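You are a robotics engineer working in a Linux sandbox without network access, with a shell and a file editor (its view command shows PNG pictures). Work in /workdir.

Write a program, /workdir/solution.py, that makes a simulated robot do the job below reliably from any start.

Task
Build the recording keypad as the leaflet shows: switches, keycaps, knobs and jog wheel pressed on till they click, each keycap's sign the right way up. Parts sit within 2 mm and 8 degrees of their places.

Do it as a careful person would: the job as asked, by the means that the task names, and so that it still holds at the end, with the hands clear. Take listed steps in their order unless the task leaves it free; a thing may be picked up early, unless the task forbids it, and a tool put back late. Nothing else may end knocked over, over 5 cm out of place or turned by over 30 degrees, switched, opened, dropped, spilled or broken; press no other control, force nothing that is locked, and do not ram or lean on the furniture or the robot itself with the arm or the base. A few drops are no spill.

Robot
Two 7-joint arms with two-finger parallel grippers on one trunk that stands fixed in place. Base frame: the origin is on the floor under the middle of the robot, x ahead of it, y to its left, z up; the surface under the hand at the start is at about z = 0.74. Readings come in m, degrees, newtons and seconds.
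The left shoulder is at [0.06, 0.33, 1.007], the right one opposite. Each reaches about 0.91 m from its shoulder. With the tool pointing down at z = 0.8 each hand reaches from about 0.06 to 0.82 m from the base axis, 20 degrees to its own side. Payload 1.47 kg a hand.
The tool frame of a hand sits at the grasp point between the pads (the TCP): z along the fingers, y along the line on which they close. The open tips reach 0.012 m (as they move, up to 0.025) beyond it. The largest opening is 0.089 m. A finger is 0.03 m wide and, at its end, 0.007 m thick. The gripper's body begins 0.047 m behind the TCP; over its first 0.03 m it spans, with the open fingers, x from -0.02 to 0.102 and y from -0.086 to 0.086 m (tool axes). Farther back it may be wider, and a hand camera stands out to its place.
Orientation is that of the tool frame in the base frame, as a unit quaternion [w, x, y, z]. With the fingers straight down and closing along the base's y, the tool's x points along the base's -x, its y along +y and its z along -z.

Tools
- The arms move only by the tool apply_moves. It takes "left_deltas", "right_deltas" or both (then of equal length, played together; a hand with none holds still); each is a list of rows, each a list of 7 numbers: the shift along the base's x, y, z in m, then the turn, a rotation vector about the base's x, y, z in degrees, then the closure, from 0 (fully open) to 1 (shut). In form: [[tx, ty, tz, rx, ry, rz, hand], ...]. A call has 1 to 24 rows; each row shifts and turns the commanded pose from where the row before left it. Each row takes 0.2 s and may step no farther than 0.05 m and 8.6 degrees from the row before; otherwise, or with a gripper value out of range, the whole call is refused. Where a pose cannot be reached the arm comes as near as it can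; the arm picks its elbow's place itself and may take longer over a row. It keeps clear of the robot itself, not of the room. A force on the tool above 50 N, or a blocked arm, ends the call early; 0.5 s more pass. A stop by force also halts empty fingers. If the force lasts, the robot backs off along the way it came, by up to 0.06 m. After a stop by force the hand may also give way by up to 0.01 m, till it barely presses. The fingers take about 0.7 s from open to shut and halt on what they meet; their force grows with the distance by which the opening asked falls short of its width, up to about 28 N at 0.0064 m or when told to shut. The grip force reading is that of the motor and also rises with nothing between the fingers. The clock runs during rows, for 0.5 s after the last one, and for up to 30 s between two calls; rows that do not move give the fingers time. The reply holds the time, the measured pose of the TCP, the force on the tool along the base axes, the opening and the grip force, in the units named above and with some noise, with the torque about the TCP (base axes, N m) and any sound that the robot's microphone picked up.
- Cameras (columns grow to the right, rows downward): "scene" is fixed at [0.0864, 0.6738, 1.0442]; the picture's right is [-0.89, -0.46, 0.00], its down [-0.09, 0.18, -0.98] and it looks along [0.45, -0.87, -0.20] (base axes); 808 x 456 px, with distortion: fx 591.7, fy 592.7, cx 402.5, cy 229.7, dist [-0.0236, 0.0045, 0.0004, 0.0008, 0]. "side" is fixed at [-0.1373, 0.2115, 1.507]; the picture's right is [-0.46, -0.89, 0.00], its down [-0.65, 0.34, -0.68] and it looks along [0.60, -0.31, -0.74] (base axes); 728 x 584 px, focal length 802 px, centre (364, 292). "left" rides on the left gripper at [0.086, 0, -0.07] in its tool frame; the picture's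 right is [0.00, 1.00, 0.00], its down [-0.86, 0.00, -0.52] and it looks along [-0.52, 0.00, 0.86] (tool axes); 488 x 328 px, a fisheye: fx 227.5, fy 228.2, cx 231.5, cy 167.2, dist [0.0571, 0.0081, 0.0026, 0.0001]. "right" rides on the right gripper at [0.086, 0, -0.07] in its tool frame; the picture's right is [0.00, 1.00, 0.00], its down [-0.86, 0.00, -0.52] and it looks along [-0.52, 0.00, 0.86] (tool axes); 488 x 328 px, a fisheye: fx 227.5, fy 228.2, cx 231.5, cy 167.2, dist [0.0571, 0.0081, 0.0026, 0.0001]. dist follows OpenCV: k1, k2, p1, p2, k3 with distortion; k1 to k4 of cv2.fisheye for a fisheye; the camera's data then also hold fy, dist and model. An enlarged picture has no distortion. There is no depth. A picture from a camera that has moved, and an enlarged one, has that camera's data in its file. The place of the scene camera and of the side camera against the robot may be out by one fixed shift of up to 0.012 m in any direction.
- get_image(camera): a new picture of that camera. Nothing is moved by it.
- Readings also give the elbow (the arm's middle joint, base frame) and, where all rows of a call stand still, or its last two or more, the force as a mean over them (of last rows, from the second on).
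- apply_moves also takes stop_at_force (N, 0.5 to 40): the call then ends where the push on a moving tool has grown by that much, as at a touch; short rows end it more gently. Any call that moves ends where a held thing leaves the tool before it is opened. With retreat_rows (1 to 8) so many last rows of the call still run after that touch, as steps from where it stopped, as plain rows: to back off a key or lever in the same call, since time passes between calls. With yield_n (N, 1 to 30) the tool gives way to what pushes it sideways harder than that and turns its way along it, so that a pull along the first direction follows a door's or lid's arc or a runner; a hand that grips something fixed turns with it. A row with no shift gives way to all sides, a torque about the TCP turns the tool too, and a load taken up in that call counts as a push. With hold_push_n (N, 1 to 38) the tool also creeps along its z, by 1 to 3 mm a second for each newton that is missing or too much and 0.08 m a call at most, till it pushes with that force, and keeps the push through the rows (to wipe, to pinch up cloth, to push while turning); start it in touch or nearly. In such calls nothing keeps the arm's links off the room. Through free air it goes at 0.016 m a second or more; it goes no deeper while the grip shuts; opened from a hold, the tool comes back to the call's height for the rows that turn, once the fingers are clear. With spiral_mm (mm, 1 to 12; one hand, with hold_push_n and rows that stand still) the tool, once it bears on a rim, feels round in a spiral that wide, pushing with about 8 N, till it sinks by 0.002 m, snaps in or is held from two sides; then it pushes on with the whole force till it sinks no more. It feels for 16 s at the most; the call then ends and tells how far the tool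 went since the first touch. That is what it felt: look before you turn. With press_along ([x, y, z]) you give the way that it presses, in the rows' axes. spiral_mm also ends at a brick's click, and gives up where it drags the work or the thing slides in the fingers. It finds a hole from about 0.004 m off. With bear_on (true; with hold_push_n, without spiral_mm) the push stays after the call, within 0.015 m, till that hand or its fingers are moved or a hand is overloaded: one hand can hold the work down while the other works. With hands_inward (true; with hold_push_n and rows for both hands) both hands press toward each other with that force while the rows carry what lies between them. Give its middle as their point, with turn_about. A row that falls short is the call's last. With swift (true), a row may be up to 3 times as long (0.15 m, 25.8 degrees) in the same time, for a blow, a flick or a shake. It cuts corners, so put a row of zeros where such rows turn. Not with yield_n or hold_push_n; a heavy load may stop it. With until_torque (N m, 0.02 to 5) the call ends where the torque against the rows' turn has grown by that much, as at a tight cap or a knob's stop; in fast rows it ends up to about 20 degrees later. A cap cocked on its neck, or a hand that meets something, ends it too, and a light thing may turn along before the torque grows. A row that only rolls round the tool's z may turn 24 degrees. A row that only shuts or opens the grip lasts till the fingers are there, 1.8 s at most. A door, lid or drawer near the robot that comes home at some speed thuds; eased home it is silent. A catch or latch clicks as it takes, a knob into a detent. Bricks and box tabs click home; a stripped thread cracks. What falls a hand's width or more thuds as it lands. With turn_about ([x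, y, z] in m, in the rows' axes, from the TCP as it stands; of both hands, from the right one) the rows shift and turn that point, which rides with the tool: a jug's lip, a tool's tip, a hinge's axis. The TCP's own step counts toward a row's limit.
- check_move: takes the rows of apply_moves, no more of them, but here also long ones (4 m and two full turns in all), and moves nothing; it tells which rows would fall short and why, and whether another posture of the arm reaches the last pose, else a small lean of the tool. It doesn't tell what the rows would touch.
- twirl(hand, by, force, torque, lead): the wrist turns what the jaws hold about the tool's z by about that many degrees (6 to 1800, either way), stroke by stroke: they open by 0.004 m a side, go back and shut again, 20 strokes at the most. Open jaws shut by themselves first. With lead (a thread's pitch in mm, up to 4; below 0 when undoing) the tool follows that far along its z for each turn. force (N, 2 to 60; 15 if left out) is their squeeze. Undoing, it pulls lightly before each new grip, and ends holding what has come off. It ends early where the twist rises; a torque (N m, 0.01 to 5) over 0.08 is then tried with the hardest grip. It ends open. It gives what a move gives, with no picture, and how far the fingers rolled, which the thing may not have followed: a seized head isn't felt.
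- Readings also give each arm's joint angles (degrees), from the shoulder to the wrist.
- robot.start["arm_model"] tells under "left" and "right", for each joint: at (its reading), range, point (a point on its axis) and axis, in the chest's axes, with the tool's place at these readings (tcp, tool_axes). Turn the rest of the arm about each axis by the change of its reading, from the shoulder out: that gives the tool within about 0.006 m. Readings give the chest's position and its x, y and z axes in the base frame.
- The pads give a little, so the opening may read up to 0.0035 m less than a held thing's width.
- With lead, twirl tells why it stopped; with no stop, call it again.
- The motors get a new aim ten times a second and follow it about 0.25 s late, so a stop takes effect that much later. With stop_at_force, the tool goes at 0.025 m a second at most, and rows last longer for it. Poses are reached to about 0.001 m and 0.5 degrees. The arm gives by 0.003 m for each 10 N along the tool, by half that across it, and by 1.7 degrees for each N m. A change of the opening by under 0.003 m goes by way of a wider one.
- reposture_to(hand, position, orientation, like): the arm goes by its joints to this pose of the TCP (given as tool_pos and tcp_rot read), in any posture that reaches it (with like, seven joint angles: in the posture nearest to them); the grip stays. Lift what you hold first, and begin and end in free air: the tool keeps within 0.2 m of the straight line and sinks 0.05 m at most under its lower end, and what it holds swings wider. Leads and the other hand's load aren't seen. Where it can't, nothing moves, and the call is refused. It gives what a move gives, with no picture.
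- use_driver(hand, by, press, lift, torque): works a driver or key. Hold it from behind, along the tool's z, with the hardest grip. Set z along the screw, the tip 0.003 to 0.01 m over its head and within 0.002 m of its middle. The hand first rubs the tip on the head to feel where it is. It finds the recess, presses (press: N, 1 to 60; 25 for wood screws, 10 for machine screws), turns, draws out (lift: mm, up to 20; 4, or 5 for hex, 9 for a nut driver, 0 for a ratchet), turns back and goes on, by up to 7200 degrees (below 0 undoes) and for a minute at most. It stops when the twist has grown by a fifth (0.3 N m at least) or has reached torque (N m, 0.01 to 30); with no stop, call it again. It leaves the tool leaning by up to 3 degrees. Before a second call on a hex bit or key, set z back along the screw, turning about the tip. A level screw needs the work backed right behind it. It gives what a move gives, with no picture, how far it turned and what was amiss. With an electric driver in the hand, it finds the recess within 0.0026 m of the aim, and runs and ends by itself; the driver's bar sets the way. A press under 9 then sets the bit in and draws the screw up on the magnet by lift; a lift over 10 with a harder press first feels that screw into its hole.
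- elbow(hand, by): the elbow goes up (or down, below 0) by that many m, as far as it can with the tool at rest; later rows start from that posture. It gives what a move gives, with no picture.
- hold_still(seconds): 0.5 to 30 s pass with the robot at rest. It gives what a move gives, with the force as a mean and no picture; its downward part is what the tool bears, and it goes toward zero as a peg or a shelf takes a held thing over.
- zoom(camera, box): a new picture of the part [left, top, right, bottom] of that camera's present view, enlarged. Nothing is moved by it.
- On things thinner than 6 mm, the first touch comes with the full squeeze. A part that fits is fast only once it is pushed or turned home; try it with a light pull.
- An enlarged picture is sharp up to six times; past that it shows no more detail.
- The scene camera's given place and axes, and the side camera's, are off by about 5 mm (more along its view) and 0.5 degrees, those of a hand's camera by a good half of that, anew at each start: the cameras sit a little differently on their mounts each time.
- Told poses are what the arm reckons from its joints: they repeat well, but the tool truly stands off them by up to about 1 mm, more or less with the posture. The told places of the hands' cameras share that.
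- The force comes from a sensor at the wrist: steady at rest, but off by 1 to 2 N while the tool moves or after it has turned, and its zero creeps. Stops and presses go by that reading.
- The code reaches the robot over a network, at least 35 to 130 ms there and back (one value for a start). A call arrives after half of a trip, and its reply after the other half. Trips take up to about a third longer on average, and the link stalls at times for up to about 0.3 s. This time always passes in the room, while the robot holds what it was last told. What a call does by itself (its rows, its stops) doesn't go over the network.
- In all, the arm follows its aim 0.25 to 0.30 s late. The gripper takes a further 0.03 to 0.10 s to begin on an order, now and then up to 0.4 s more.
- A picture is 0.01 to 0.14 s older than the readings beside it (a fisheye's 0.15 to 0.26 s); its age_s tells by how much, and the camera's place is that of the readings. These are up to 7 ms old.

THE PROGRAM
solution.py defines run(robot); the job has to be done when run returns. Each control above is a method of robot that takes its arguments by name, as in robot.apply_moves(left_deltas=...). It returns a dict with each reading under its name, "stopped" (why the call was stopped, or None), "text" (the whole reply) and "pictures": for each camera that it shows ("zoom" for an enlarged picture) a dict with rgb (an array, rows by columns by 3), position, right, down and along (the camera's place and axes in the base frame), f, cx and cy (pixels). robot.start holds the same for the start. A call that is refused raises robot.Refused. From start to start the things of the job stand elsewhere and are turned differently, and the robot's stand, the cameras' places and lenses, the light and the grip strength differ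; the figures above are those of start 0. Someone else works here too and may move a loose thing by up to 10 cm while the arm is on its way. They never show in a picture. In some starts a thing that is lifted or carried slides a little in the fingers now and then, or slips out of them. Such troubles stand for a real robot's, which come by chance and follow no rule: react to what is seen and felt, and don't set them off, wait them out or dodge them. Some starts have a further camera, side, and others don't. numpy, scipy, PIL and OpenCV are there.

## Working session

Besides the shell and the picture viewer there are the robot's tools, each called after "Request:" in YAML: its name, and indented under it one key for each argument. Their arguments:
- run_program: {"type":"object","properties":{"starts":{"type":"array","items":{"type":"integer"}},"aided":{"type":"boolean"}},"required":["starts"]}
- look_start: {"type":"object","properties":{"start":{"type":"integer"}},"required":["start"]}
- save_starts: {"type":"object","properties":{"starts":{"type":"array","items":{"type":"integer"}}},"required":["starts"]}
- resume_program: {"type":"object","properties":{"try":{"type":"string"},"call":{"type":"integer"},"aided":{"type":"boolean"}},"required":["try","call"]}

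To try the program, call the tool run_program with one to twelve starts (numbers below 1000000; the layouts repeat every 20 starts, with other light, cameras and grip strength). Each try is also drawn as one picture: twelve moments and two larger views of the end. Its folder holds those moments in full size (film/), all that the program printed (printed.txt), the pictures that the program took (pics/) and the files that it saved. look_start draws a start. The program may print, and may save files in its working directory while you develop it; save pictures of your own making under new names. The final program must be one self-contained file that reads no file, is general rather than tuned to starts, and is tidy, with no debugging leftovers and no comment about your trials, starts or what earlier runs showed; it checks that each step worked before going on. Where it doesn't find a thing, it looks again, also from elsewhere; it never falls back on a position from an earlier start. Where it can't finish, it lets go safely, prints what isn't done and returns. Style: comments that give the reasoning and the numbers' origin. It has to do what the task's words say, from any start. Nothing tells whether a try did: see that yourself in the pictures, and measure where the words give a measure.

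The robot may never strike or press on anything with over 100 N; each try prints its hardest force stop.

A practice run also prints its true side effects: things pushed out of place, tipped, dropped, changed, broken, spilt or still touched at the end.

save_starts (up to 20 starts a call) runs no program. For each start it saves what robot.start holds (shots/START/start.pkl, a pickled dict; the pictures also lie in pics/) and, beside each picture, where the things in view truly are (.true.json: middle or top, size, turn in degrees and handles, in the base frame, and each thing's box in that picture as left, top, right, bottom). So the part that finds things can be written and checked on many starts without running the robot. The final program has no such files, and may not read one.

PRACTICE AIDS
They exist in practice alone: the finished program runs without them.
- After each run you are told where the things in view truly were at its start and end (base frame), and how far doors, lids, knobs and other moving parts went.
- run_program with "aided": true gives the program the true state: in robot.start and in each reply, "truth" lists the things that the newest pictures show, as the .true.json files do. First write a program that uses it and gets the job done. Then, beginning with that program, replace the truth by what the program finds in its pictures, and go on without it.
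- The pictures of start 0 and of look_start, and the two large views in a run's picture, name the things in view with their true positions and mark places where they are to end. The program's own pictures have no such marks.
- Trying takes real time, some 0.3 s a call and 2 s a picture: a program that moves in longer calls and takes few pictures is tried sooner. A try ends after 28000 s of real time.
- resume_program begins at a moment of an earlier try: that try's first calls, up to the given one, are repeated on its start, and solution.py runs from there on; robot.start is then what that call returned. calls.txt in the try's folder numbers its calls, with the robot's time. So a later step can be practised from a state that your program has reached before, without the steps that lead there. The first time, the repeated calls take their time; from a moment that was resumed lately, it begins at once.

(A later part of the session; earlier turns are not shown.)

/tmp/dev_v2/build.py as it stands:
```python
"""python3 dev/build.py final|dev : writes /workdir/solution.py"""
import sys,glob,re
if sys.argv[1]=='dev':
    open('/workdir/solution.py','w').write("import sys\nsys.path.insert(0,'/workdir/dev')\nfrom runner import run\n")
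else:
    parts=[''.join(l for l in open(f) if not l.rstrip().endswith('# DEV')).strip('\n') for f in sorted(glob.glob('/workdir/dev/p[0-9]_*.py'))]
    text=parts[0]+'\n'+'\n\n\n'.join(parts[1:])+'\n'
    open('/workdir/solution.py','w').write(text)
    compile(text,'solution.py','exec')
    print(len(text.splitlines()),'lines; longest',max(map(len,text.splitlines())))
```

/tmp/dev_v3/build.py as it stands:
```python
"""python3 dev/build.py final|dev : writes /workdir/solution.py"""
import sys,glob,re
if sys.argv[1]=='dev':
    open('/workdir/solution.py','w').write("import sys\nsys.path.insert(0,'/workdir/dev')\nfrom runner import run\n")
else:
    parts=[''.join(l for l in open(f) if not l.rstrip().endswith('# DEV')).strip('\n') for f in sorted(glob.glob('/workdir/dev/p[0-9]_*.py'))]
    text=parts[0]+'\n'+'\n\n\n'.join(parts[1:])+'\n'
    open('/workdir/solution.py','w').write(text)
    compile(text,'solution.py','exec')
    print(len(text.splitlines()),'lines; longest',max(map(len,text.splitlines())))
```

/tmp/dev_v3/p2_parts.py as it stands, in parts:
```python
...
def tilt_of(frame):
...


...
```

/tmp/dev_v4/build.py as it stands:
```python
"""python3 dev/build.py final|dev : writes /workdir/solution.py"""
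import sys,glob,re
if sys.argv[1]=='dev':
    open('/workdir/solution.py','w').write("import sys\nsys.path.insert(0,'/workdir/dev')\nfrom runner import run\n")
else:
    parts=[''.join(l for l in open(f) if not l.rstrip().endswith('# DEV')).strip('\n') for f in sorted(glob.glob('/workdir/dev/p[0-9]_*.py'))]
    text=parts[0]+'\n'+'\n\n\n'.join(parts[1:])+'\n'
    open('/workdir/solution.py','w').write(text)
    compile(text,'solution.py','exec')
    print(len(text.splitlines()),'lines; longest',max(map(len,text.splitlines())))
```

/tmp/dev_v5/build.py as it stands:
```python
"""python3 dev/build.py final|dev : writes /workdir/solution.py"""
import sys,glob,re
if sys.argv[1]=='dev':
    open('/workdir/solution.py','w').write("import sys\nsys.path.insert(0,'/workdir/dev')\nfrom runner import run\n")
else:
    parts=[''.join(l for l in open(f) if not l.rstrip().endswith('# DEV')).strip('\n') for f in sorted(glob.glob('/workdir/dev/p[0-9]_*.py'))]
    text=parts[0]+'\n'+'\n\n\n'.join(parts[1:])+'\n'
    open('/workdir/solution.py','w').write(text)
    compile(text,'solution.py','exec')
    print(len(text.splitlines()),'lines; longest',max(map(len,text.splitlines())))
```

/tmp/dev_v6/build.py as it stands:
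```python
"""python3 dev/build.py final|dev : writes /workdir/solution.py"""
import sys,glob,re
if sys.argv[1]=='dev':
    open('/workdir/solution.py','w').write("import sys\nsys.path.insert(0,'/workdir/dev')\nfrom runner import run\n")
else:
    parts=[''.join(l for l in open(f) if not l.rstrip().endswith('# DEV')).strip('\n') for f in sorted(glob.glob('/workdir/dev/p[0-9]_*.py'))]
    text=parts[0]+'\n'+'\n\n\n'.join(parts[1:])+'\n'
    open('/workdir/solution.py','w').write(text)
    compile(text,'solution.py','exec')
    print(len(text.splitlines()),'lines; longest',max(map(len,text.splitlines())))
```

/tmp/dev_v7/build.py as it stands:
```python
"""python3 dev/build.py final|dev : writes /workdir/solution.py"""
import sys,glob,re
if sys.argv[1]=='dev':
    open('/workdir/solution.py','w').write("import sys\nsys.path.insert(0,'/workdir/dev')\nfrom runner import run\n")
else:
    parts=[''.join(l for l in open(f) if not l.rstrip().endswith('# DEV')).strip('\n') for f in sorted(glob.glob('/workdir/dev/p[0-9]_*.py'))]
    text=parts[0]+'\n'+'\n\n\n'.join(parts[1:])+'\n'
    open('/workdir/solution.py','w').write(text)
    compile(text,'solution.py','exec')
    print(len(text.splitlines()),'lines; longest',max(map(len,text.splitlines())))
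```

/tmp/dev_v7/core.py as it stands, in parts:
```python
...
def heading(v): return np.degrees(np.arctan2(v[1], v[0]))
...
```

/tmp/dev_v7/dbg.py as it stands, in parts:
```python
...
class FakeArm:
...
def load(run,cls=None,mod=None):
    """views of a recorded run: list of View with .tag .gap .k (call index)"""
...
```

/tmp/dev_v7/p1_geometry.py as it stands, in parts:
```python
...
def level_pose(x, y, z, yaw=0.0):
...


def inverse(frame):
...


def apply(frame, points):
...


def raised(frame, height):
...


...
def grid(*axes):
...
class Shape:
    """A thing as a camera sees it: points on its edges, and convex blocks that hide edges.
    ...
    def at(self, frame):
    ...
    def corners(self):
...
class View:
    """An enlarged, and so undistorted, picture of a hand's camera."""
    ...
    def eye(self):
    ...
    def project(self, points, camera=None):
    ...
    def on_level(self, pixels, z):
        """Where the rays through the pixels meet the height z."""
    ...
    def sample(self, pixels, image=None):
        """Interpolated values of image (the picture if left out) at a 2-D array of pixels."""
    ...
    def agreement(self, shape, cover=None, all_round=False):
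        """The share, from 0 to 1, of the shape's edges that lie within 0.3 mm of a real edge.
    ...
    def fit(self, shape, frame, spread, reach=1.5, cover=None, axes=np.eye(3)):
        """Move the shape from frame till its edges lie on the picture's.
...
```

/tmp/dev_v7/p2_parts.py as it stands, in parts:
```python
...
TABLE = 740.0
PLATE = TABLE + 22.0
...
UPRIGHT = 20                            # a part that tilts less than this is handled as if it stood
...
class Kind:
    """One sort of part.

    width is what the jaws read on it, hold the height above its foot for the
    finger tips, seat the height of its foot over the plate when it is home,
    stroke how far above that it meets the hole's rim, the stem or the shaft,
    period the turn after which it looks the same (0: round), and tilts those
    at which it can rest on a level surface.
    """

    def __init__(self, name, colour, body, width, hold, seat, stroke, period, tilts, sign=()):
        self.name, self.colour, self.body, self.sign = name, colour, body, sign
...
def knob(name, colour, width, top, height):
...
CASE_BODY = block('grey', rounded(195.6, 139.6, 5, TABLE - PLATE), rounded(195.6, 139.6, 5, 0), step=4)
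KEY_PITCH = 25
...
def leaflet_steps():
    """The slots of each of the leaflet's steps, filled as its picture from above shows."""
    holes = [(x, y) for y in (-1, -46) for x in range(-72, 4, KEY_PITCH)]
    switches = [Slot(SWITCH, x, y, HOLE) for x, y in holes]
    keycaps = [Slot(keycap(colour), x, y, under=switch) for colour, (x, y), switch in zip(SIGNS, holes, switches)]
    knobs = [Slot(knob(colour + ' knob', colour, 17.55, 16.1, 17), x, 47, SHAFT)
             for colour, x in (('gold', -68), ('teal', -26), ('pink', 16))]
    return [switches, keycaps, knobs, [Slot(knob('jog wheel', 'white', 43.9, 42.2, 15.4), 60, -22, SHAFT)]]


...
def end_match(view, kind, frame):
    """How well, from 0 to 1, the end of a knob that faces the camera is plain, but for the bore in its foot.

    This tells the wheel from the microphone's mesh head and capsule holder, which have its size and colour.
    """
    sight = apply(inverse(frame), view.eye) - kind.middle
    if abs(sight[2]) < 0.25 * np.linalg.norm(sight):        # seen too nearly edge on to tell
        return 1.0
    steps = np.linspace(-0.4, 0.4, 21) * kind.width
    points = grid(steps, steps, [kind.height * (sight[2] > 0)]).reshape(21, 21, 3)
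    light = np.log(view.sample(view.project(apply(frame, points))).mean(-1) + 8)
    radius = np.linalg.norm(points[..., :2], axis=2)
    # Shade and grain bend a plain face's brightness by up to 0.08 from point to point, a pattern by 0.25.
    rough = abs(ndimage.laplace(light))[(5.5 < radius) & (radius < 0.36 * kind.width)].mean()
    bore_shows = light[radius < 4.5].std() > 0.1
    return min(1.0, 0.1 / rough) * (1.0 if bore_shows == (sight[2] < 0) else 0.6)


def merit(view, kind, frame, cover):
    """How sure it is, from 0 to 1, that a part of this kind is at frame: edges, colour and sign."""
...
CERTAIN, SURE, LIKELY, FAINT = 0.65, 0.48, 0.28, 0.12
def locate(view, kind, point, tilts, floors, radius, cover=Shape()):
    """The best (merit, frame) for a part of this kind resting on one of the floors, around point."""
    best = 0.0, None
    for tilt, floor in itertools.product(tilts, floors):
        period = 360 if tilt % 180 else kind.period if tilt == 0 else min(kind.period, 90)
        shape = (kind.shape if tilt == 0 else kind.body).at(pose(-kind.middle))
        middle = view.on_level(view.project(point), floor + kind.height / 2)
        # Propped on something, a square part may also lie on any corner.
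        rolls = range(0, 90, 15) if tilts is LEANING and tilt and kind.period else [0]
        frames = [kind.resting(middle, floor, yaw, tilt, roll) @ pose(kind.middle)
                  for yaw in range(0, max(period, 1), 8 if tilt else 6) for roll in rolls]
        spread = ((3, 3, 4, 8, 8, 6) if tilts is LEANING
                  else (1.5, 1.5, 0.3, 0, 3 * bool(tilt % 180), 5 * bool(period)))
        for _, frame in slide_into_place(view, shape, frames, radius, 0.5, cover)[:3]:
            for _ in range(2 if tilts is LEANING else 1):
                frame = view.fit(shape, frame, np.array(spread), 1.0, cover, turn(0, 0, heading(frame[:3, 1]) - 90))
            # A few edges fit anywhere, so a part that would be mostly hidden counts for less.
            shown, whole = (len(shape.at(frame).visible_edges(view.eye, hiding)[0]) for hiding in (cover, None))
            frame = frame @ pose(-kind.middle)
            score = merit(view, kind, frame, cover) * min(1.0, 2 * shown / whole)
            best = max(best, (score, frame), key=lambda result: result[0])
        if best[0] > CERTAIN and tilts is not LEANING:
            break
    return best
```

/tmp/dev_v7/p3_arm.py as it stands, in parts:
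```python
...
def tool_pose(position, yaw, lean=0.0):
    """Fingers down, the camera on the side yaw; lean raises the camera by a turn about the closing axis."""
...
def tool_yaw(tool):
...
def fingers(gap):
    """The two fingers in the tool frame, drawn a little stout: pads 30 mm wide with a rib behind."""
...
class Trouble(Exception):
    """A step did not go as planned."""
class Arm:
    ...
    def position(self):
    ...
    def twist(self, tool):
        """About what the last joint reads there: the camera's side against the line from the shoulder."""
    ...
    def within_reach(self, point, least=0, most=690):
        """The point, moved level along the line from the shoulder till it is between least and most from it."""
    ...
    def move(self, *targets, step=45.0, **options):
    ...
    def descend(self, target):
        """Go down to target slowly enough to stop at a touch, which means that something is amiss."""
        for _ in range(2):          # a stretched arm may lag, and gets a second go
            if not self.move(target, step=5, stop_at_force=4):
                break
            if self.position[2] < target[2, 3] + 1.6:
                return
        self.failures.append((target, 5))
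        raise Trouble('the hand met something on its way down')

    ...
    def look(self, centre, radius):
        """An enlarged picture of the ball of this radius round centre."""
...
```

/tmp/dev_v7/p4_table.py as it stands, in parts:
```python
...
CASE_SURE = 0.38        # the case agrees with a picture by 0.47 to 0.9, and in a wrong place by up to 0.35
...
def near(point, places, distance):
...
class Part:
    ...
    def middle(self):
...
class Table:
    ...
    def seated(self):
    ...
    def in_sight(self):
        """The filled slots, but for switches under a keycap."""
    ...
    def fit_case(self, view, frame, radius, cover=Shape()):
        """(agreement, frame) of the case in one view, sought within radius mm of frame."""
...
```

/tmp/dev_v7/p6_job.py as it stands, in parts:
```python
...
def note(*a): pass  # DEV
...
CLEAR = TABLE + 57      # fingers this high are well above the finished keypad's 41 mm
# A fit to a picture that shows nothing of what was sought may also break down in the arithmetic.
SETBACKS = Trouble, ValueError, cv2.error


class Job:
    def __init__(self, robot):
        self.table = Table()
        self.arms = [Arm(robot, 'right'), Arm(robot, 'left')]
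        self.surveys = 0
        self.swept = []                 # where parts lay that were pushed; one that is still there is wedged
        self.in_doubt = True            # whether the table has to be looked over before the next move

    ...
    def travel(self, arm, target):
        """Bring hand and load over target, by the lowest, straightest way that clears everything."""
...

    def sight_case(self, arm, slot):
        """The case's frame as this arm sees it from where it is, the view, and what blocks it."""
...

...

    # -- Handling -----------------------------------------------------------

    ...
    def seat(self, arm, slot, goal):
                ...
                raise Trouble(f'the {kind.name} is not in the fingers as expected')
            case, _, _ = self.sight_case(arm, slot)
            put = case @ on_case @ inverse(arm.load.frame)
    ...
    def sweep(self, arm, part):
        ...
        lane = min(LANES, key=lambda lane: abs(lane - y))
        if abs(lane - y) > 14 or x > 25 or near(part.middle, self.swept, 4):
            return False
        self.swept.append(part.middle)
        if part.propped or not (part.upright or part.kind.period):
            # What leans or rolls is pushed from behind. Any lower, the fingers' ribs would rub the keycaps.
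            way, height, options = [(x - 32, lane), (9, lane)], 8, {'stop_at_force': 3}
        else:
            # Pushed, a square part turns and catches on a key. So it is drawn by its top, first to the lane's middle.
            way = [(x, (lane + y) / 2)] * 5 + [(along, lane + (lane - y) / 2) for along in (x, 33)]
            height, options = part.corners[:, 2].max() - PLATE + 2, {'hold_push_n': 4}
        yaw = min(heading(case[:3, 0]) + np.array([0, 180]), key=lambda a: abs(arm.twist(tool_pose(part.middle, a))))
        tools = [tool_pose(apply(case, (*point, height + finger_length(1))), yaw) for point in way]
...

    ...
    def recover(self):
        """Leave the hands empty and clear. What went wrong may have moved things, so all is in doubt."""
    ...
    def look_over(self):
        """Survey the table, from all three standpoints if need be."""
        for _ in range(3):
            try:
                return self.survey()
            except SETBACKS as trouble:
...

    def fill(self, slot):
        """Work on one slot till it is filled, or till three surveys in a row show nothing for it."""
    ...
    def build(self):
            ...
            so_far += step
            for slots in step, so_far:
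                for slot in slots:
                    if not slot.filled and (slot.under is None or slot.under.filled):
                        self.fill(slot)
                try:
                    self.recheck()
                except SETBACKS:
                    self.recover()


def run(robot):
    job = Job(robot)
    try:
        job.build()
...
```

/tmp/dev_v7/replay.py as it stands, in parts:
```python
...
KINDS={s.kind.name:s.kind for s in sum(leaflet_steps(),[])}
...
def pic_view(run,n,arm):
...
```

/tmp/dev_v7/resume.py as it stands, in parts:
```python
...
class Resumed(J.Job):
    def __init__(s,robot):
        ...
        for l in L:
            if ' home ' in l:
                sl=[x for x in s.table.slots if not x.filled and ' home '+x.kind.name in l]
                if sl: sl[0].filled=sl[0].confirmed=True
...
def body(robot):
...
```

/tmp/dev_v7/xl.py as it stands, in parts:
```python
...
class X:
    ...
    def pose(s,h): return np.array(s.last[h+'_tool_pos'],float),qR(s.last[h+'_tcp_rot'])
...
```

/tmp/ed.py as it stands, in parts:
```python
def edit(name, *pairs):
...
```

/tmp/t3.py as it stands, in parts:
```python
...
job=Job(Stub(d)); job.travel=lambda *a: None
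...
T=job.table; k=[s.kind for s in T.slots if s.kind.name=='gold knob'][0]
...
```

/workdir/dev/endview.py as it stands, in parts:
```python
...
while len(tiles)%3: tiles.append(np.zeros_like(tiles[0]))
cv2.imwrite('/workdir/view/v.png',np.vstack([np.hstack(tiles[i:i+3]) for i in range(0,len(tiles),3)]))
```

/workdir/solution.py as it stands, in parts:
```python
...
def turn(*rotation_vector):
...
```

```bash
cd /workdir; cat > /tmp/kn.py <<'EOF'
import sys; sys.path.insert(0,'/workdir/dev')
from replay import *
np.set_printoptions(suppress=True,precision=2,linewidth=200)
D=pickle.load(open('/workdir/data/knobs.pkl','rb'))
def view(e):
    a=FakeArm(); a.mount=inverse(e['tool'])@e['camera']; a.wood=e['wood']
    return View(dict(e['p'],rgb=cv2.imdecode(e['png'],1)),e['tool'],a)
EOF
cat > /tmp/t4.py <<'EOF'
from kn import *
from collections import Counter
print(Counter((e['name'],e['tilt']) for e in D))
for name in 'gold knob','teal knob','pink knob','jog wheel':
    k=KINDS[name]; R=[]
    for e in D:
        if e['name']==name and e['tilt']==0 and e['score']>0.5 and abs(e['mid'][2]-748.2)<1:
            v=view(e); f=pose(np.array(e['mid'])-k.middle)
            sc=[]
            for dz in -4,-2,0,2,4,6:
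                m=v.on_level(v.project(np.array(e['mid'])),e['mid'][2]+dz)
                g=v.fit(k.shape,pose(m-k.middle),np.array([1.5,1.5,.01,0,0,0]),1.0); sc.append(v.agreement(k.shape.at(g)))
            R.append(sc)
    R=np.array(R); print(name,len(R),R.mean(0),np.bincount(R.argmax(1),minlength=6),R[:,2].min())
EOF
cd /tmp; timeout 570 python3 t4.py
```

```text
Counter({('jog wheel', 0): 135, ('teal knob', 0): 47, ('pink knob', 0): 47, ('gold knob', 0): 46, ('teal knob', 90): 23, ('jog wheel', 90): 14, ('jog wheel', 86): 4, ('teal knob', 89): 4, ('pink knob', 90): 3, ('jog wheel', 71): 3, ('jog wheel', 180): 2, ('jog wheel', 89): 2, ('jog wheel', 56): 2, ('jog wheel', 87): 2, ('jog wheel', 91): 2, ('jog wheel', 83): 2, ('teal knob', 88): 2, ('gold knob', 90): 2, ('jog wheel', 58): 1, ('jog wheel', 42): 1, ('jog wheel', 60): 1, ('jog wheel', 59): 1, ('jog wheel', 125): 1, ('jog wheel', 55): 1, ('jog wheel', 88): 1, ('teal knob', 91): 1, ('jog wheel', 68): 1, ('pink knob', 180): 1})
gold knob 44 [0.57 0.66 0.75 0.76 0.73 0.63] [ 0  0  8 31  5  0] 0.5545184084248832
teal knob 42 [0.58 0.65 0.76 0.79 0.74 0.61] [ 0  0  4 38  0  0] 0.656644943868513
pink knob 47 [0.56 0.66 0.74 0.76 0.72 0.63] [ 0  0  9 32  6  0] 0.6074420554479727
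jog wheel 133 [0.43 0.52 0.77 0.62 0.48 0.4 ] [  0   0 127   6   0   0] 0.6464946076829585
```

```bash
cd /workdir; cat >> /tmp/t3.py <<'EOF'
a=job.arms[0]
def pv(n):
    m=a.mount; a.mount=a.told_mount; v=pic_view(run,n,a); a.mount=m; return v
for s in T.slots[:12]: s.filled=True
for n in 402,415,435,456,464:
    v=pv(n); s,f=T.fit_case(v,T.case,0,fingers(20).at(v.tool)); print('case',n,round(s,2),f[:3,3])
for n,name in (396,'black keycap'),(429,'green keycap'),(449,'red keycap'),(467,'gold knob'),(565,'gold knob'),(586,'teal knob'),(603,'pink knob'),(624,'jog wheel'):
    v=pv(n); k=KINDS[name]; p=v.on_level(v.size/2,TABLE+8)
    print(n,name,v.eye.round(),[round(float(locate(v,k,p,(0,),[TABLE+dz],14)[0]),2) for dz in (-4,-2,0,2,4,6,8)])
EOF
timeout 500 python3 /tmp/t3.py | cut -c1-200 | tail -13
```

```text
case 402 0.29 [324.18 -31.59 763.35]
case 415 0.26 [325.55 -31.57 764.25]
case 435 0.23 [323.74 -32.01 760.42]
case 456 0.18 [323.54 -31.73 762.52]
case 464 0.18 [323.83 -32.65 762.01]
396 black keycap [ 459. -396.  902.] [0.59, 0.74, 0.81, 0.8, 0.64, 0.49, 0.42]
429 green keycap [ 584. -220.  902.] [0.45, 0.54, 0.64, 0.78, 0.79, 0.66, 0.51]
449 red keycap [553. -71. 903.] [0.48, 0.56, 0.69, 0.82, 0.82, 0.7, 0.57]
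467 gold knob [437. 113. 902.] [0.39, 0.41, 0.48, 0.57, 0.7, 0.76, 0.77]
565 gold knob [502. -22. 903.] [0.46, 0.49, 0.53, 0.63, 0.69, 0.72, 0.69]
586 teal knob [505.  49. 903.] [0.52, 0.55, 0.6, 0.7, 0.76, 0.79, 0.71]
603 pink knob [551. 143. 903.] [0.39, 0.5, 0.6, 0.69, 0.76, 0.77, 0.73]
624 jog wheel [ 675. -215.  901.] [0.44, 0.67, 0.79, 0.55, 0.48, 0.44, 0.41]
```

```bash
cd /tmp; cat > t5.py <<'EOF'
from kn import *
E=[e for e in D if e['tilt']>20 and 'knob' in e['name']]; ims=[]; seen=[]
for e in E:
    key=(e['run'],tuple(np.round(np.array(e['mid'])/4)),tuple(np.round(e['camera'][:2,3]/20)))
    if key in seen: continue
    seen.append(key); im=cv2.imdecode(e['png'],1)[...,::-1]; h,w=im.shape[:2]; im=cv2.resize(im[h//5:-h//5,w//5:-w//5],(220,220),interpolation=cv2.INTER_AREA).copy()
    cv2.putText(im,f"{D.index(e) if 0 else [id(x) for x in D].index(id(e))} T{e['tilt']} {e['score']}",(3,14),0,0.5,(0,255,255),1); ims.append(im)
while len(ims)%7: ims.append(np.zeros((220,220,3),np.uint8))
cv2.imwrite('/workdir/view/v.png',np.vstack([np.hstack(ims[i:i+7]) for i in range(0,len(ims),7)]))
EOF
timeout 100 python3 t5.py
```

```text
(no output)
```

View /workdir/view/v.png

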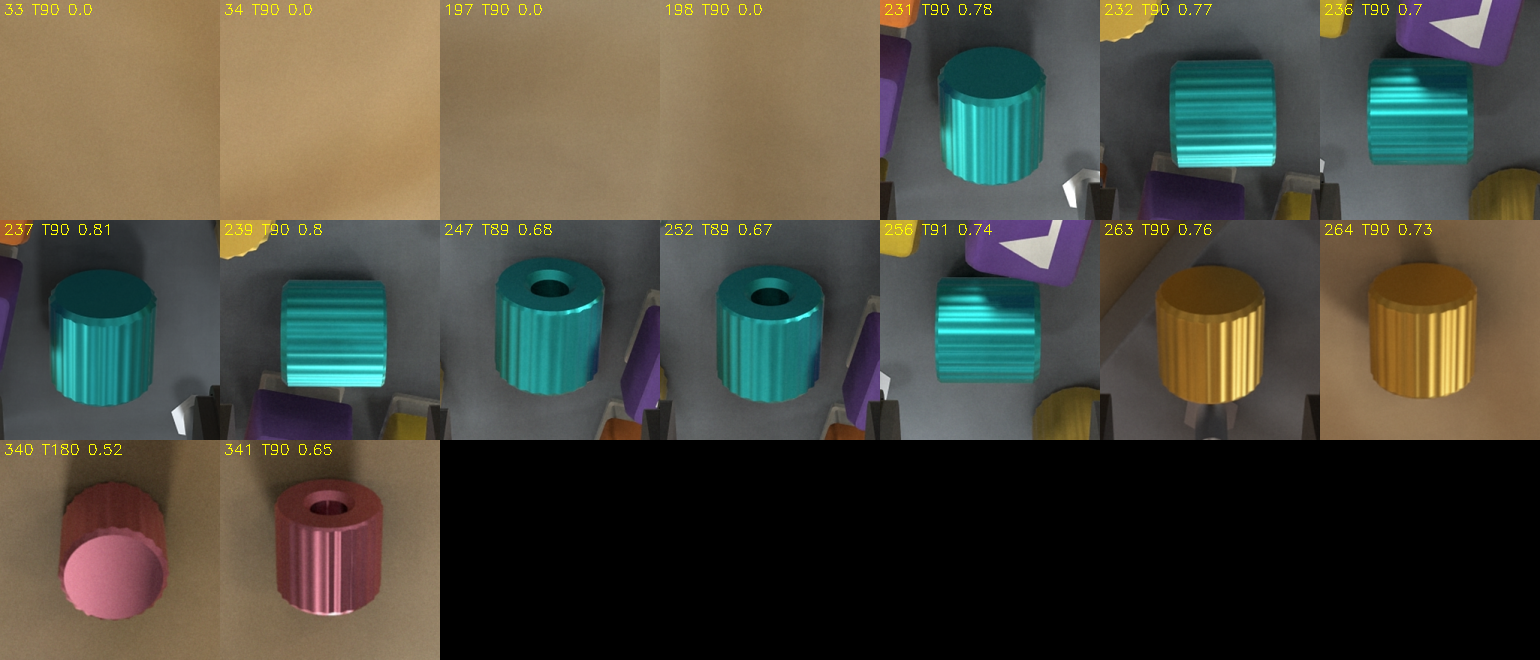

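```bash
cd /tmp; cat > t6.py <<'EOF'
from kn import *
def stats(view,kind,frame):
    sight = apply(inverse(frame), view.eye) - kind.middle
    if abs(sight[2]) < 0.25 * np.linalg.norm(sight): return None
    steps = np.linspace(-0.4, 0.4, 21) * kind.width
    points = grid(steps, steps, [kind.height * (sight[2] > 0)]).reshape(21, 21, 3)
    light = np.log(view.sample(view.project(apply(frame, points))).mean(-1) + 8)
    radius = np.linalg.norm(points[..., :2], axis=2)
    inner,ring=light[radius<4.2],light[(5<radius)&(radius<7)]
    return inner.std(), ring.min()-inner.min(), inner.max()-ring.max()
R={}
for i,e in enumerate(D):
    if e['score']<0.45: continue
    k=KINDS[e['name']]; v=view(e); t=0 if i==340 else e['tilt']
    if t==0: f=v.fit(k.shape,pose(np.array(e['mid'])-k.middle),np.array([1.5,1.5,.01,0,0,0]),1.0)
    else: f=locate(v,k,np.array(e['mid']),(90,),[e['mid'][2]-k.width/2],4)[1]
    s=stats(v,k,f)
    if s is None: continue
    if t==0: R.setdefault(e['name'],[]).append(s)
    if t or s[0]>0.08: print(i,e['name'],t,np.round(s,2))
for n,r in R.items(): print(n,len(r),np.max(r,0))
EOF
timeout 500 python3 t6.py
```

```text
36 jog wheel 180 [ 0.01  0.01 -0.01]
37 jog wheel 90 [ 0.01 -0.02 -0.63]
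39 jog wheel 90 [ 0.01 -0.01 -0.26]
41 jog wheel 58 [ 0.34  0.35 -0.13]
44 jog wheel 90 [ 0.02 -0.   -0.14]
46 jog wheel 71 [ 0.34  0.   -0.09]
54 jog wheel 90 [ 0.01 -0.01 -0.04]
57 jog wheel 90 [ 0.01 -0.01 -0.02]
58 jog wheel 90 [ 0.02 -0.01 -0.47]
62 jog wheel 90 [ 0.02  0.01 -0.02]
67 jog wheel 90 [ 0.01 -0.02 -0.01]
231 teal knob 90 [ 0.02 -0.02 -0.01]
233 teal knob 90 [ 0.01 -0.02 -0.01]
234 teal knob 90 [ 0.01  0.   -0.01]
235 teal knob 90 [ 0.02 -0.01  0.  ]
237 teal knob 90 [ 0.01 -0.01 -0.  ]
238 teal knob 90 [ 0.02 -0.01 -0.02]
241 teal knob 90 [ 0.01 -0.01 -0.01]
242 teal knob 90 [ 0.02 -0.02 -0.01]
243 teal knob 90 [ 0.02 -0.01 -0.01]
244 teal knob 90 [ 0.01 -0.02 -0.01]
247 teal knob 89 [0.55 0.96 0.45]
249 teal knob 90 [ 0.02 -0.02 -0.03]
250 teal knob 89 [0.56 1.15 0.46]
251 teal knob 90 [ 0.01 -0.01 -0.01]
252 teal knob 89 [0.57 1.08 0.44]
254 teal knob 90 [ 0.01 -0.01 -0.01]
255 teal knob 89 [0.56 1.1  0.47]
257 teal knob 90 [ 0.02 -0.01 -0.02]
258 teal knob 90 [ 0.01 -0.   -0.02]
259 teal knob 90 [ 0.02 -0.01  0.  ]
263 gold knob 90 [ 0.02 -0.02 -0.03]
264 gold knob 90 [ 0.03 -0.01 -0.02]
276 jog wheel 68 [ 0.01 -0.01 -0.  ]
340 pink knob 0 [ 0.12 -0.38 -0.07]
341 pink knob 90 [0.46 0.98 0.38]
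gold knob 46 [0.04 0.   0.  ]
teal knob 47 [0.04 0.   0.  ]
pink knob 48 [0.12 0.   0.01]
jog wheel 135 [0.03 0.01 0.01]
```

```bash
cd /workdir; python3 - <<'EOF'
import sys; sys.path.insert(0,'/tmp')
from ed import edit
edit('p2_parts.py',("""    bore_shows = light[radius < 4.5].std() > 0.1
""","""    # The bore is darker than all the face round it, by about 1; shade across the face makes 0.01 at most.
    bore_shows = light[radius < 4.2].min() < light[(5 < radius) & (radius < 7)].min() - 0.15
"""))
EOF
cd /tmp; cat > t7.py <<'EOF'
from kn import *
E=[e for e in D if 'knob' in e['name'] and e['tilt']==0 and e['score']>0.5][::4]; V=[view(e) for e in E]
def ev(w,top,h):
    k=knob('k','gold',w,top,h); s=[]
    for e,v in zip(E,V):
        m=v.on_level(v.project(np.array(e['mid'])),TABLE+h/2)
        g=v.fit(k.shape,pose(m-k.middle),np.array([1.5,1.5,.01,0,0,0]),1.0); s.append(v.agreement(k.shape.at(g)))
    return np.mean(s),np.min(s)
for w in 17.55,17.7,17.85,18.0:
    for top in 15.9,16.1,16.3:
        print(w,top,[np.round(ev(w,top,h),3) for h in (16.8,17,17.3)])
EOF
timeout 550 python3 t7.py
```

```text
17.55 15.9 [array([0.65, 0.3 ]), array([0.66, 0.3 ]), array([0.68, 0.29])]
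17.55 16.1 [array([0.69, 0.3 ]), array([0.7, 0.3]), array([0.71, 0.29])]
17.55 16.3 [array([0.68, 0.3 ]), array([0.68, 0.3 ]), array([0.68, 0.29])]
17.7 15.9 [array([0.67, 0.29]), array([0.69, 0.29]), array([0.7 , 0.28])]
17.7 16.1 [array([0.72, 0.3 ]), array([0.72, 0.29]), array([0.73, 0.29])]
17.7 16.3 [array([0.71, 0.3 ]), array([0.71, 0.3 ]), array([0.71, 0.29])]
17.85 15.9 [array([0.7 , 0.28]), array([0.7 , 0.28]), array([0.72, 0.27])]
17.85 16.1 [array([0.73, 0.29]), array([0.74, 0.29]), array([0.74, 0.28])]
17.85 16.3 [array([0.73, 0.29]), array([0.72, 0.29]), array([0.72, 0.29])]
18.0 15.9 [array([0.71, 0.29]), array([0.71, 0.29]), array([0.72, 0.29])]
18.0 16.1 [array([0.74, 0.29]), array([0.74, 0.29]), array([0.74, 0.29])]
18.0 16.3 [array([0.73, 0.29]), array([0.73, 0.29]), array([0.72, 0.3 ])]
```

```bash
cd /workdir; sed -i "s/colour, 17.55, 16.1, 17)/colour, 17.9, 16.1, 17)/" dev/p2_parts.py; cd /tmp; cat > t8.py <<'EOF'
from kn import *
import picview
k0=KINDS['gold knob']
up=[];ly=[]
for i,e in enumerate(D):
    if 'knob' not in e['name'] or e['score']<0.5: continue
    t=0 if i==340 else e['tilt']
    if t==0 and i%3 and i!=340 and e['score']>0.69: continue
    k=KINDS[e['name']]; v=view(e); fl=TABLE if e['mid'][2]<755 else PLATE
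    r=[[locate(v,k,np.array(e['mid']),(tt,),[fl+dz],5)[0] for tt in (0,90,180)] for dz in (0,-4)]
    (ly if t else up).append(r)
up=np.array(up); ly=np.array(ly)
for n,r in ('upright',up),('lying',ly):
    print(n,len(r)); print(np.percentile(r,[0,10,50,90,100],axis=0).reshape(5,-1))
print((up[:,:,1:].max(2)/up[:,:,0]).max(0),(ly[:,:,0]/ly[:,:,1]).max(0))
EOF
timeout 570 python3 t8.py
```

```text
upright 59
[[0.56 0.17 0.23 0.46 0.18 0.21]
 [0.66 0.26 0.28 0.51 0.29 0.28]
 [0.79 0.38 0.31 0.59 0.45 0.3 ]
 [0.85 0.42 0.33 0.65 0.49 0.33]
 [0.89 0.47 0.35 0.69 0.53 0.34]]
lying 31
[[0.1  0.7  0.06 0.09 0.56 0.05]
 [0.11 0.7  0.06 0.11 0.6  0.05]
 [0.15 0.75 0.08 0.14 0.69 0.06]
 [0.25 0.84 0.11 0.19 0.78 0.08]
 [0.27 0.86 0.14 0.27 0.8  0.11]]
[0.75 0.96] [0.38 0.47]
```

```bash
cd /workdir; python3 - <<'EOF'
import sys; sys.path.insert(0,'/tmp')
from ed import edit
edit('p2_parts.py',
("""    best = 0.0, None
    for tilt, floor in itertools.product(tilts, floors):""",
"""    def rank(result):       # a knob has much the same outline lying, so a fallen pose has to fit clearly better
        return result[0] * (0.85 if result[0] and tilt_of(result[1]) > UPRIGHT else 1)

    best = 0.0, None
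    for tilt, floor in itertools.product(tilts, floors):"""),
("best = max(best, (score, frame), key=lambda result: result[0])\n        if best[0] > CERTAIN","best = max(best, (score, frame), key=rank)\n        if best[0] > CERTAIN"),
("width is what the jaws read on it, hold","width is its size between the jaws, hold"))
edit('p3_arm.py',
('''        """Go down to target slowly enough to stop at a touch, which means that something is amiss."""
        for _ in range(2):          # a stretched arm may lag, and gets a second go
            if not self.move(target, step=5, stop_at_force=4):
                break
            if self.position[2] < target[2, 3] + 1.6:
                return
''','''        """Go down to target slowly enough to stop at a touch. One before the end means that something is amiss."""
        for _ in range(2):          # a stretched arm may lag, and gets a second go
            untouched = self.move(target, step=5, stop_at_force=4)
            if self.position[2] < target[2, 3] + 1.6:
                return
            if not untouched:
                break
'''))
edit('p6_job.py',
("""SETBACKS = Trouble, ValueError, cv2.error
""","""SETBACKS = Trouble, ValueError, cv2.error
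MOST_SURVEYS = 40       # each setback costs one or two, so this allows for a setback with every part
"""),
(("    def sight_case(self, arm, slot):","    # -- Handling"),
'''    def sight_case(self, arm, point, radius=65):
        """The case's frame as this arm sees it round a point of the case, the view, and what blocks it."""
        view = arm.look(apply(self.table.case, point), radius)
        load = arm.load.kind.body.at(arm.load.frame) if arm.load else Shape()
        cover = (fingers(arm.gap) + load).at(view.tool)
        score, frame = self.table.fit_case(view, self.table.case, 0, cover)
        if score < 0.55:        # a fit that has caught only some of the edges scores up to 0.45
            # So near, the keys look alike one place aside. The search keeps to a third of their pitch.
            score, frame = max((score, frame), self.table.fit_case(view, self.table.case, KEY_PITCH / 3, cover),
                               key=lambda fit: fit[0])
        note('case', round(score, 2), frame[:3, 3].round(1), round(heading(frame[:3, 0]), 1))  # DEV
        if score < CASE_SURE:
            raise Trouble('the case is not where it was')
        self.table.case = level_pose(*frame[:2, 3], PLATE, heading(frame[:3, 0]))
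        return raised(self.table.case, frame[2, 3] - PLATE), view, cover

    def seen_home(self, slot, case, view, cover):
        """Whether the view shows the slot's part within 1 mm and 4 degrees of its seat: half of what is allowed."""
        for other in self.table.slots:
            if other.filled and other is not slot:
                cover += other.kind.body.at(case @ other.frame)
        cover += CASE_BODY.at(case)
        seat, spread = case @ slot.frame, np.array([1, 1, 0.3, 0, 0, 3 * bool(slot.kind.period)])
        frame = view.fit(slot.kind.shape, seat, spread, 1.0, cover)
        score, off = merit(view, slot.kind, frame, cover), inverse(seat) @ frame
        note('home', slot.kind.name, round(float(score), 2), off[:3, 3].round(1), round(heading(off[:3, 0]), 1))  # DEV
        return score > LIKELY and np.linalg.norm(off[:3, 3]) < 1 and abs(heading(off[:3, 0])) < 4

    def confirm(self, arm, slot):
        """See the slot's part home from close above, from this side or another."""
        for swivel in 0, -90 * np.sign(arm.twist(arm.tool)):
            if swivel:
                self.travel(arm, tool_pose(arm.position, tool_yaw(arm.tool) + swivel))
            if self.seen_home(slot, *self.sight_case(arm, slot.frame[:3, 3])):
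                return True
        return False

    def hover(self, point, height):
        """Bring the nearer arm over a point of the case, and return it."""
        place = apply(self.table.case, point)
        arm = min(self.arms, key=lambda arm: np.linalg.norm(place - arm.shoulder))
        self.travel(arm, tool_pose((*arm.within_reach(place, 300, 660)[:2], height), heading(place - arm.shoulder)))
        return arm

    def recheck(self):
        """Look at the whole keypad, then closely at each part in doubt. One that has popped off is put on again."""
        # From 130 mm above the plate, the whole case shows beside the fingers.
        sight = self.sight_case(self.hover(np.zeros(3), PLATE + 130), np.zeros(3), 105)
        for slot in self.table.in_sight():
            slot.confirmed = slot.confirmed and self.seen_home(slot, *sight)
        for slot in self.table.in_sight():
            slot.confirmed = slot.confirmed or self.confirm(self.hover(slot.frame[:3, 3], CLEAR + 25), slot)
            if not slot.confirmed and sum(arm.clicks for arm in self.arms) < len(self.table.seated()):
                slot.filled, self.in_doubt = False, True

'''),
("case, _, _ = self.sight_case(arm, slot)","case, _, _ = self.sight_case(arm, slot.frame[:3, 3])"),
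("""        if abs(lane - y) > 14 or x > 25 or near(part.middle, self.swept, 4):
            return False
        self.swept.append(part.middle)
        if part.propped or not (part.upright or part.kind.period):
            # What leans or rolls is pushed from behind. Any lower, the fingers' ribs would rub the keycaps.
            way, height, options = [(x - 32, lane), (9, lane)], 8, {'stop_at_force': 3}
        else:
            # Pushed, a square part turns and catches on a key. So it is drawn by its top, first to the lane's middle.
            way = [(x, (lane + y) / 2)] * 5 + [(along, lane + (lane - y) / 2) for along in (x, 33)]
            height, options = part.corners[:, 2].max() - PLATE + 2, {'hold_push_n': 4}
""","""        tries = sum(near(part.middle, [place], 4) for place in self.swept)
        if abs(lane - y) > 14 or x > 25 or tries > 1:
            return False
        self.swept.append(part.middle)
        if part.kind.period and not part.propped and (abs(lane - y) > 2) != tries:
            # Off the lane's middle, a square part that is pushed catches on a key. So it is drawn by its top.
            way = [(x, (lane + y) / 2)] * 5 + [(along, lane + (lane - y) / 2) for along in (x, 33)]
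            height, options = part.corners[:, 2].max() - PLATE + 2, {'hold_push_n': 4}
        else:
            # It is pushed from behind. Any lower, the fingers' ribs would rub the keycaps.
            way, height, options = [(x - 32, lane), (9, lane)], 8, {'stop_at_force': 3}
"""),
("# where parts lay that were pushed; one that is still there is wedged","# where parts lay that were swept; one still there is tried the other way"),
("""        \"\"\"Survey the table, from all three standpoints if need be.\"\"\"
""","""        \"\"\"Survey the table, from all three standpoints if need be.\"\"\"
        if self.surveys >= MOST_SURVEYS:
            raise Trouble('too much has gone wrong')
"""),
(("            for slots in step, so_far:","\n\ndef run(robot)"),
"""            for slots in step, so_far:
                ready = [slot for slot in slots if not slot.filled and (slot.under is None or slot.under.filled)]
                for slot in ready:
                    self.fill(slot)
                try:
                    if ready:
                        self.recheck()
                except SETBACKS as trouble:
                    print('Checking the keypad:', trouble)
                    self.recover()
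"""))
EOF
cat /tmp/ed.py; sed -n '/def build/,/def run/p' dev/p6_job.py; sed -n '/def recheck/,/def pick_up/p' dev/p6_job.py
```

```text
def edit(name, *pairs):
    p='/workdir/dev/'+name; s=open(p).read()
    for a,b in pairs:
        if isinstance(a,tuple):
            i=s.index(a[0]); j=s.index(a[1],i) if a[1] else len(s); s=s[:i]+b+s[j:]
        else:
            assert s.count(a)==1,(name,a,s.count(a)); s=s.replace(a,b)
    open(p,'w').write(s)
    def build(self):
        """Go through the leaflet's steps. After each, all slots so far that are not filled get another turn."""
        so_far = []
        for step in self.table.steps:
            so_far += step
            for slots in step, so_far:
                ready = [slot for slot in slots if not slot.filled and (slot.under is None or slot.under.filled)]
                for slot in ready:
                    self.fill(slot)
                try:
                    if ready:
                        self.recheck()
                except SETBACKS as trouble:
                    print('Checking the keypad:', trouble)
                    self.recover()


def run(robot):
    def recheck(self):
        """Look at the whole keypad, then closely at each part in doubt. One that has popped off is put on again."""
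        # From 130 mm above the plate, the whole case shows beside the fingers.
        sight = self.sight_case(self.hover(np.zeros(3), PLATE + 130), np.zeros(3), 105)
        for slot in self.table.in_sight():
            slot.confirmed = slot.confirmed and self.seen_home(slot, *sight)
        for slot in self.table.in_sight():
            slot.confirmed = slot.confirmed or self.confirm(self.hover(slot.frame[:3, 3], CLEAR + 25), slot)
            if not slot.confirmed and sum(arm.clicks for arm in self.arms) < len(self.table.seated()):
                slot.filled, self.in_doubt = False, True

    # -- Handling -----------------------------------------------------------

    def pick_up(self, plan, part):
```

```bash
cd /workdir; python3 - <<'EOF'
import sys; sys.path.insert(0,'/tmp')
from ed import edit
edit('p6_job.py',
("""        if part.kind.period and not part.propped and (abs(lane - y) > 2) != tries:
""","""        off_middle = abs(lane - y) > 2
        if part.kind.period and not part.propped and (not off_middle if tries else off_middle):
"""),
(("    def build(self):","\n\ndef run(robot)"),
'''    def work_through(self, slots):
        """Give each empty one of the slots a turn, then check the keypad."""
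        empty = [slot for slot in slots if not slot.filled]
        for slot in empty:
            if slot.under is None or slot.under.filled:
                self.fill(slot)
        try:
            if empty:
                self.recheck()
        except SETBACKS as trouble:
            print('Checking the keypad:', trouble)
            self.recover()

    def build(self):
        """Go through the leaflet's steps. After each, all slots so far that are still empty get another turn."""
        so_far = []
        for step in self.table.steps:
            so_far += step
            self.work_through(step)
            self.work_through(so_far)
'''))
edit('resume.py',("            if ' home ' in l:\n","            if ' home ' in l and sum(' home ' in m and m.split()[0]==l.split()[0] for m in L)==1:\n"))
EOF
python3 dev/build.py final; cat dev/summ.py; echo "018_start47 310 6" > /tmp/resume.txt; printf "import sys\nsys.path.insert(0,'/workdir/dev')\nfrom resume import run\n" > solution.py
```

```text
1718 lines; longest 120
"""short digest of runs' notes"""
import sys,re,glob,numpy as np
for run in sys.argv[1:]:
  for d in sorted(glob.glob(f'/workdir/runs/{run}*')):
    L=open(d+'/notes.txt').read().splitlines(); print('==',d.split('/')[-1],L[-1].split()[1])
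    def vals(key,i): return [float(re.findall(r'-?\d+\.\d+',l.split(key)[1])[i]) for l in L if key in l]
    print('  min inspect %.2f hold %.2f case %.2f home %.2f'%tuple(min(vals(k,0) or [9]) for k in (' inspect ',' hold ',' case ',' home ')) if not any('TROUBLE the case' in l for l in L) else '')
    first=True
    for l in L:
        w=l.split(); k=w[2]; f=[float(x) for x in re.findall(r'-?\d+\.\d*',l)]
        if k=='survey':
            P=re.findall(r'([a-z ]+):(\d\.\d+)@(\S+)',l); print('  ',w[0],'survey',len(P),[f'{a.strip()}:{b}@{c}' for a,b,c in P if float(b)<.42 or '/T' in c]); continue
        if (k in('TROUBLE','examine','rescue','note') or ' move ' in l or 'press False' in l or 'more' in l or (k=='plan' and f[0]>5) or (k=='inspect' and f[0]<.5) or (k=='case' and f[0]<.5) or (k=='home' and f[0]<.45)
            or (k=='hold' and (f[0]<.42 or max(map(abs,f[1:4]))>2.5 or max(map(abs,f[4:7]))>3)) or (k=='mount' and (f[-1]>.8 or w[4]!='4'))): print('  ',re.sub(r'\s+',' ',l)[:150])
```

Request:
resume_program:
  try: "018_start47"
  call: 310

```text
start 47: the program ran to its end; ended at 679 s after 89 calls; force stops 0; side effects: none; picture: runs/021_start47/film.png
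truly, at the start (base frame, m): keypad case middle [0.327, -0.088, 0.757], turned -177.0 degrees; key switch middle [0.394, 0.248, 0.754], turned -93.0 degrees; key switch middle [0.392, 0.218, 0.754], turned -93.0 degrees; key switch middle [0.339, 0.163, 0.749], turned -8.0 degrees; key switch middle [0.335, 0.029, 0.749], turned -98.0 degrees; key switch middle [0.444, 0.245, 0.754], turned -93.0 degrees; key switch middle [0.442, 0.215, 0.754], turned -93.0 degrees; key switch middle [0.441, 0.185, 0.754], turned -93.0 degrees; key switch middle [0.44, 0.093, 0.749], turned -38.0 degrees; blue keycap middle [0.477, -0.264, 0.745], turned 144.0 degrees; black keycap middle [0.33, -0.296, 0.745], turned 111.0 degrees; green keycap middle [0.561, -0.221, 0.745], turned -29.0 degrees; red keycap middle [0.315, -0.189, 0.745], turned -96.0 degrees; orange keycap middle [0.52, -0.345, 0.745], turned -140.0 degrees; purple keycap middle [0.411, -0.263, 0.745], turned -13.0 degrees; yellow keycap middle [0.488, -0.195, 0.745], turned -82.0 degrees
truly, at the end (base frame, m): keypad case middle [0.326, -0.089, 0.757], turned -178.0 degrees; key switch middle [0.347, -0.042, 0.763], turned -88.0 degrees; key switch middle [0.323, -0.088, 0.763], turned -179.0 degrees; key switch middle [0.322, -0.043, 0.763], turned -88.0 degrees; key switch middle [0.398, -0.085, 0.763], turned -88.0 degrees; key switch middle [0.372, -0.041, 0.763], turned -88.0 degrees; key switch middle [0.397, -0.04, 0.763], turned -178.0 degrees; key switch middle [0.348, -0.087, 0.763], turned -178.0 degrees; key switch middle [0.373, -0.086, 0.763], turned 2.0 degrees; blue keycap middle [0.477, -0.264, 0.745], turned 144.0 degrees; black keycap middle [0.33, -0.296, 0.745], turned 111.0 degrees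; green keycap middle [0.561, -0.221, 0.745], turned -29.0 degrees; red keycap middle [0.315, -0.189, 0.745], turned -96.0 degrees; orange keycap middle [0.398, -0.085, 0.775], turned -178.0 degrees; purple keycap middle [0.373, -0.086, 0.775], turned -178.0 degrees; yellow keycap middle [0.488, -0.195, 0.745], turned -82.0 degrees
Stopped early: practice done
Not done: the switch at [-22.  -1.] mm on the case clicked, but was not seen home.
Not done: the switch at [ 3. -1.] mm on the case clicked, but was not seen home.
Not done: the switch at [-72. -46.] mm on the case clicked, but was not seen home.
Not done: the switch at [-47. -46.] mm on the case clicked, but was not seen home.
Not done: the switch at [-22. -46.] mm on the case clicked, but was not seen home.
Not done: the switch at [  3. -46.] mm on the case clicked, but was not seen home.
Not done: the orange keycap at [-72.  -1.] mm on the case clicked, but was not seen home.
Not done: the yellow keycap at [-22.  -1.] mm on the case is not on.
Not done: the white keycap at [ 3. -1.] mm on the case is not on.
Not done: the blue keycap at [-72. -46.] mm on the case is not on.
Not done: the black keycap at [-47. -46.] mm on the case is not on.
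Not done: the green keycap at [-22. -46.] mm on the case is not on.
Not done: the red keycap at [  3. -46.] mm on the case is not on.
Not done: the gold knob at [-68.  47.] mm on the case is not on.
Not done: the teal knob at [-26.  47.] mm on the case is not on.
Not done: the pink knob at [16. 47.] mm on the case is not on.
Not done: the jog wheel at [ 60. -22.] mm on the case is not on.
real 219
```

```bash
cd /workdir; cut -c1-230 runs/021_start47/notes.txt | grep -v " survey"; python3 dev/build.py dev
```

```text
28 t576 inspect purple keycap 0.78 (([336.5, -70.2, 767.5]), -154, 0) 
28 t576 plan right 48.4 move [335. -67. 791.] tw 73 lean 15 [422.  45. 740.] 70 [-10.    0.   21.5]
32 t587 note sweep [-11.  -16.1] [ 32.2 -27.6  36.1] [ 1.2 -0.7  5.6] {'hold_push_n': 4} None
58 t634 inspect purple keycap 0.69 (([316.4, -64.1, 767.5]), -154, 0) 
58 t634 plan left 39.8 move [318. -68. 791.] tw -7 lean 15 [308.  75. 740.] -18 [-10.    0.   21.5]
61 t640 grip 17.6 [-0.1  0.7 -0. ] [ 11  18  41 139 -34  15  18]
63 t642 hold 0.82 [-0.8  0.1 -0.1] [0.  0.1 0.1] gap 17.6
66 t647 down [ 0.6 -0.3 -0.3] 15 [0.  0.4 0.5] True
70 t654 inspect purple keycap 0.8 (([308.3,  74.1, 745.5]), -154, 0) 
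70 t654 plan left 0.4 seat [306.  73. 768.] tw 73 lean 0 [373. -85. 770.] 55 [ 3.  -0.  22.7]
73 t660 grip 17.6 [ 0.4 -0.1 -1.1] [-96  -5 143 152   7  24  68]
75 t663 hold 0.81 [-0.3  0.2  0. ] [0.  0.1 0. ] gap 17.6
76 t663 case 0.64 [326.5 -88.7 762.5] -177.9
83 t670 press True [ 0.  -0.4] [-0.2  0.  -0.6] [-1.5  0.4  2.6] False
86 t672 case 0.63 [326.4 -88.5 762.2] -177.8
86 t672 home purple keycap 0.71 [-0.3  0.1 -0.1] -0.3
```

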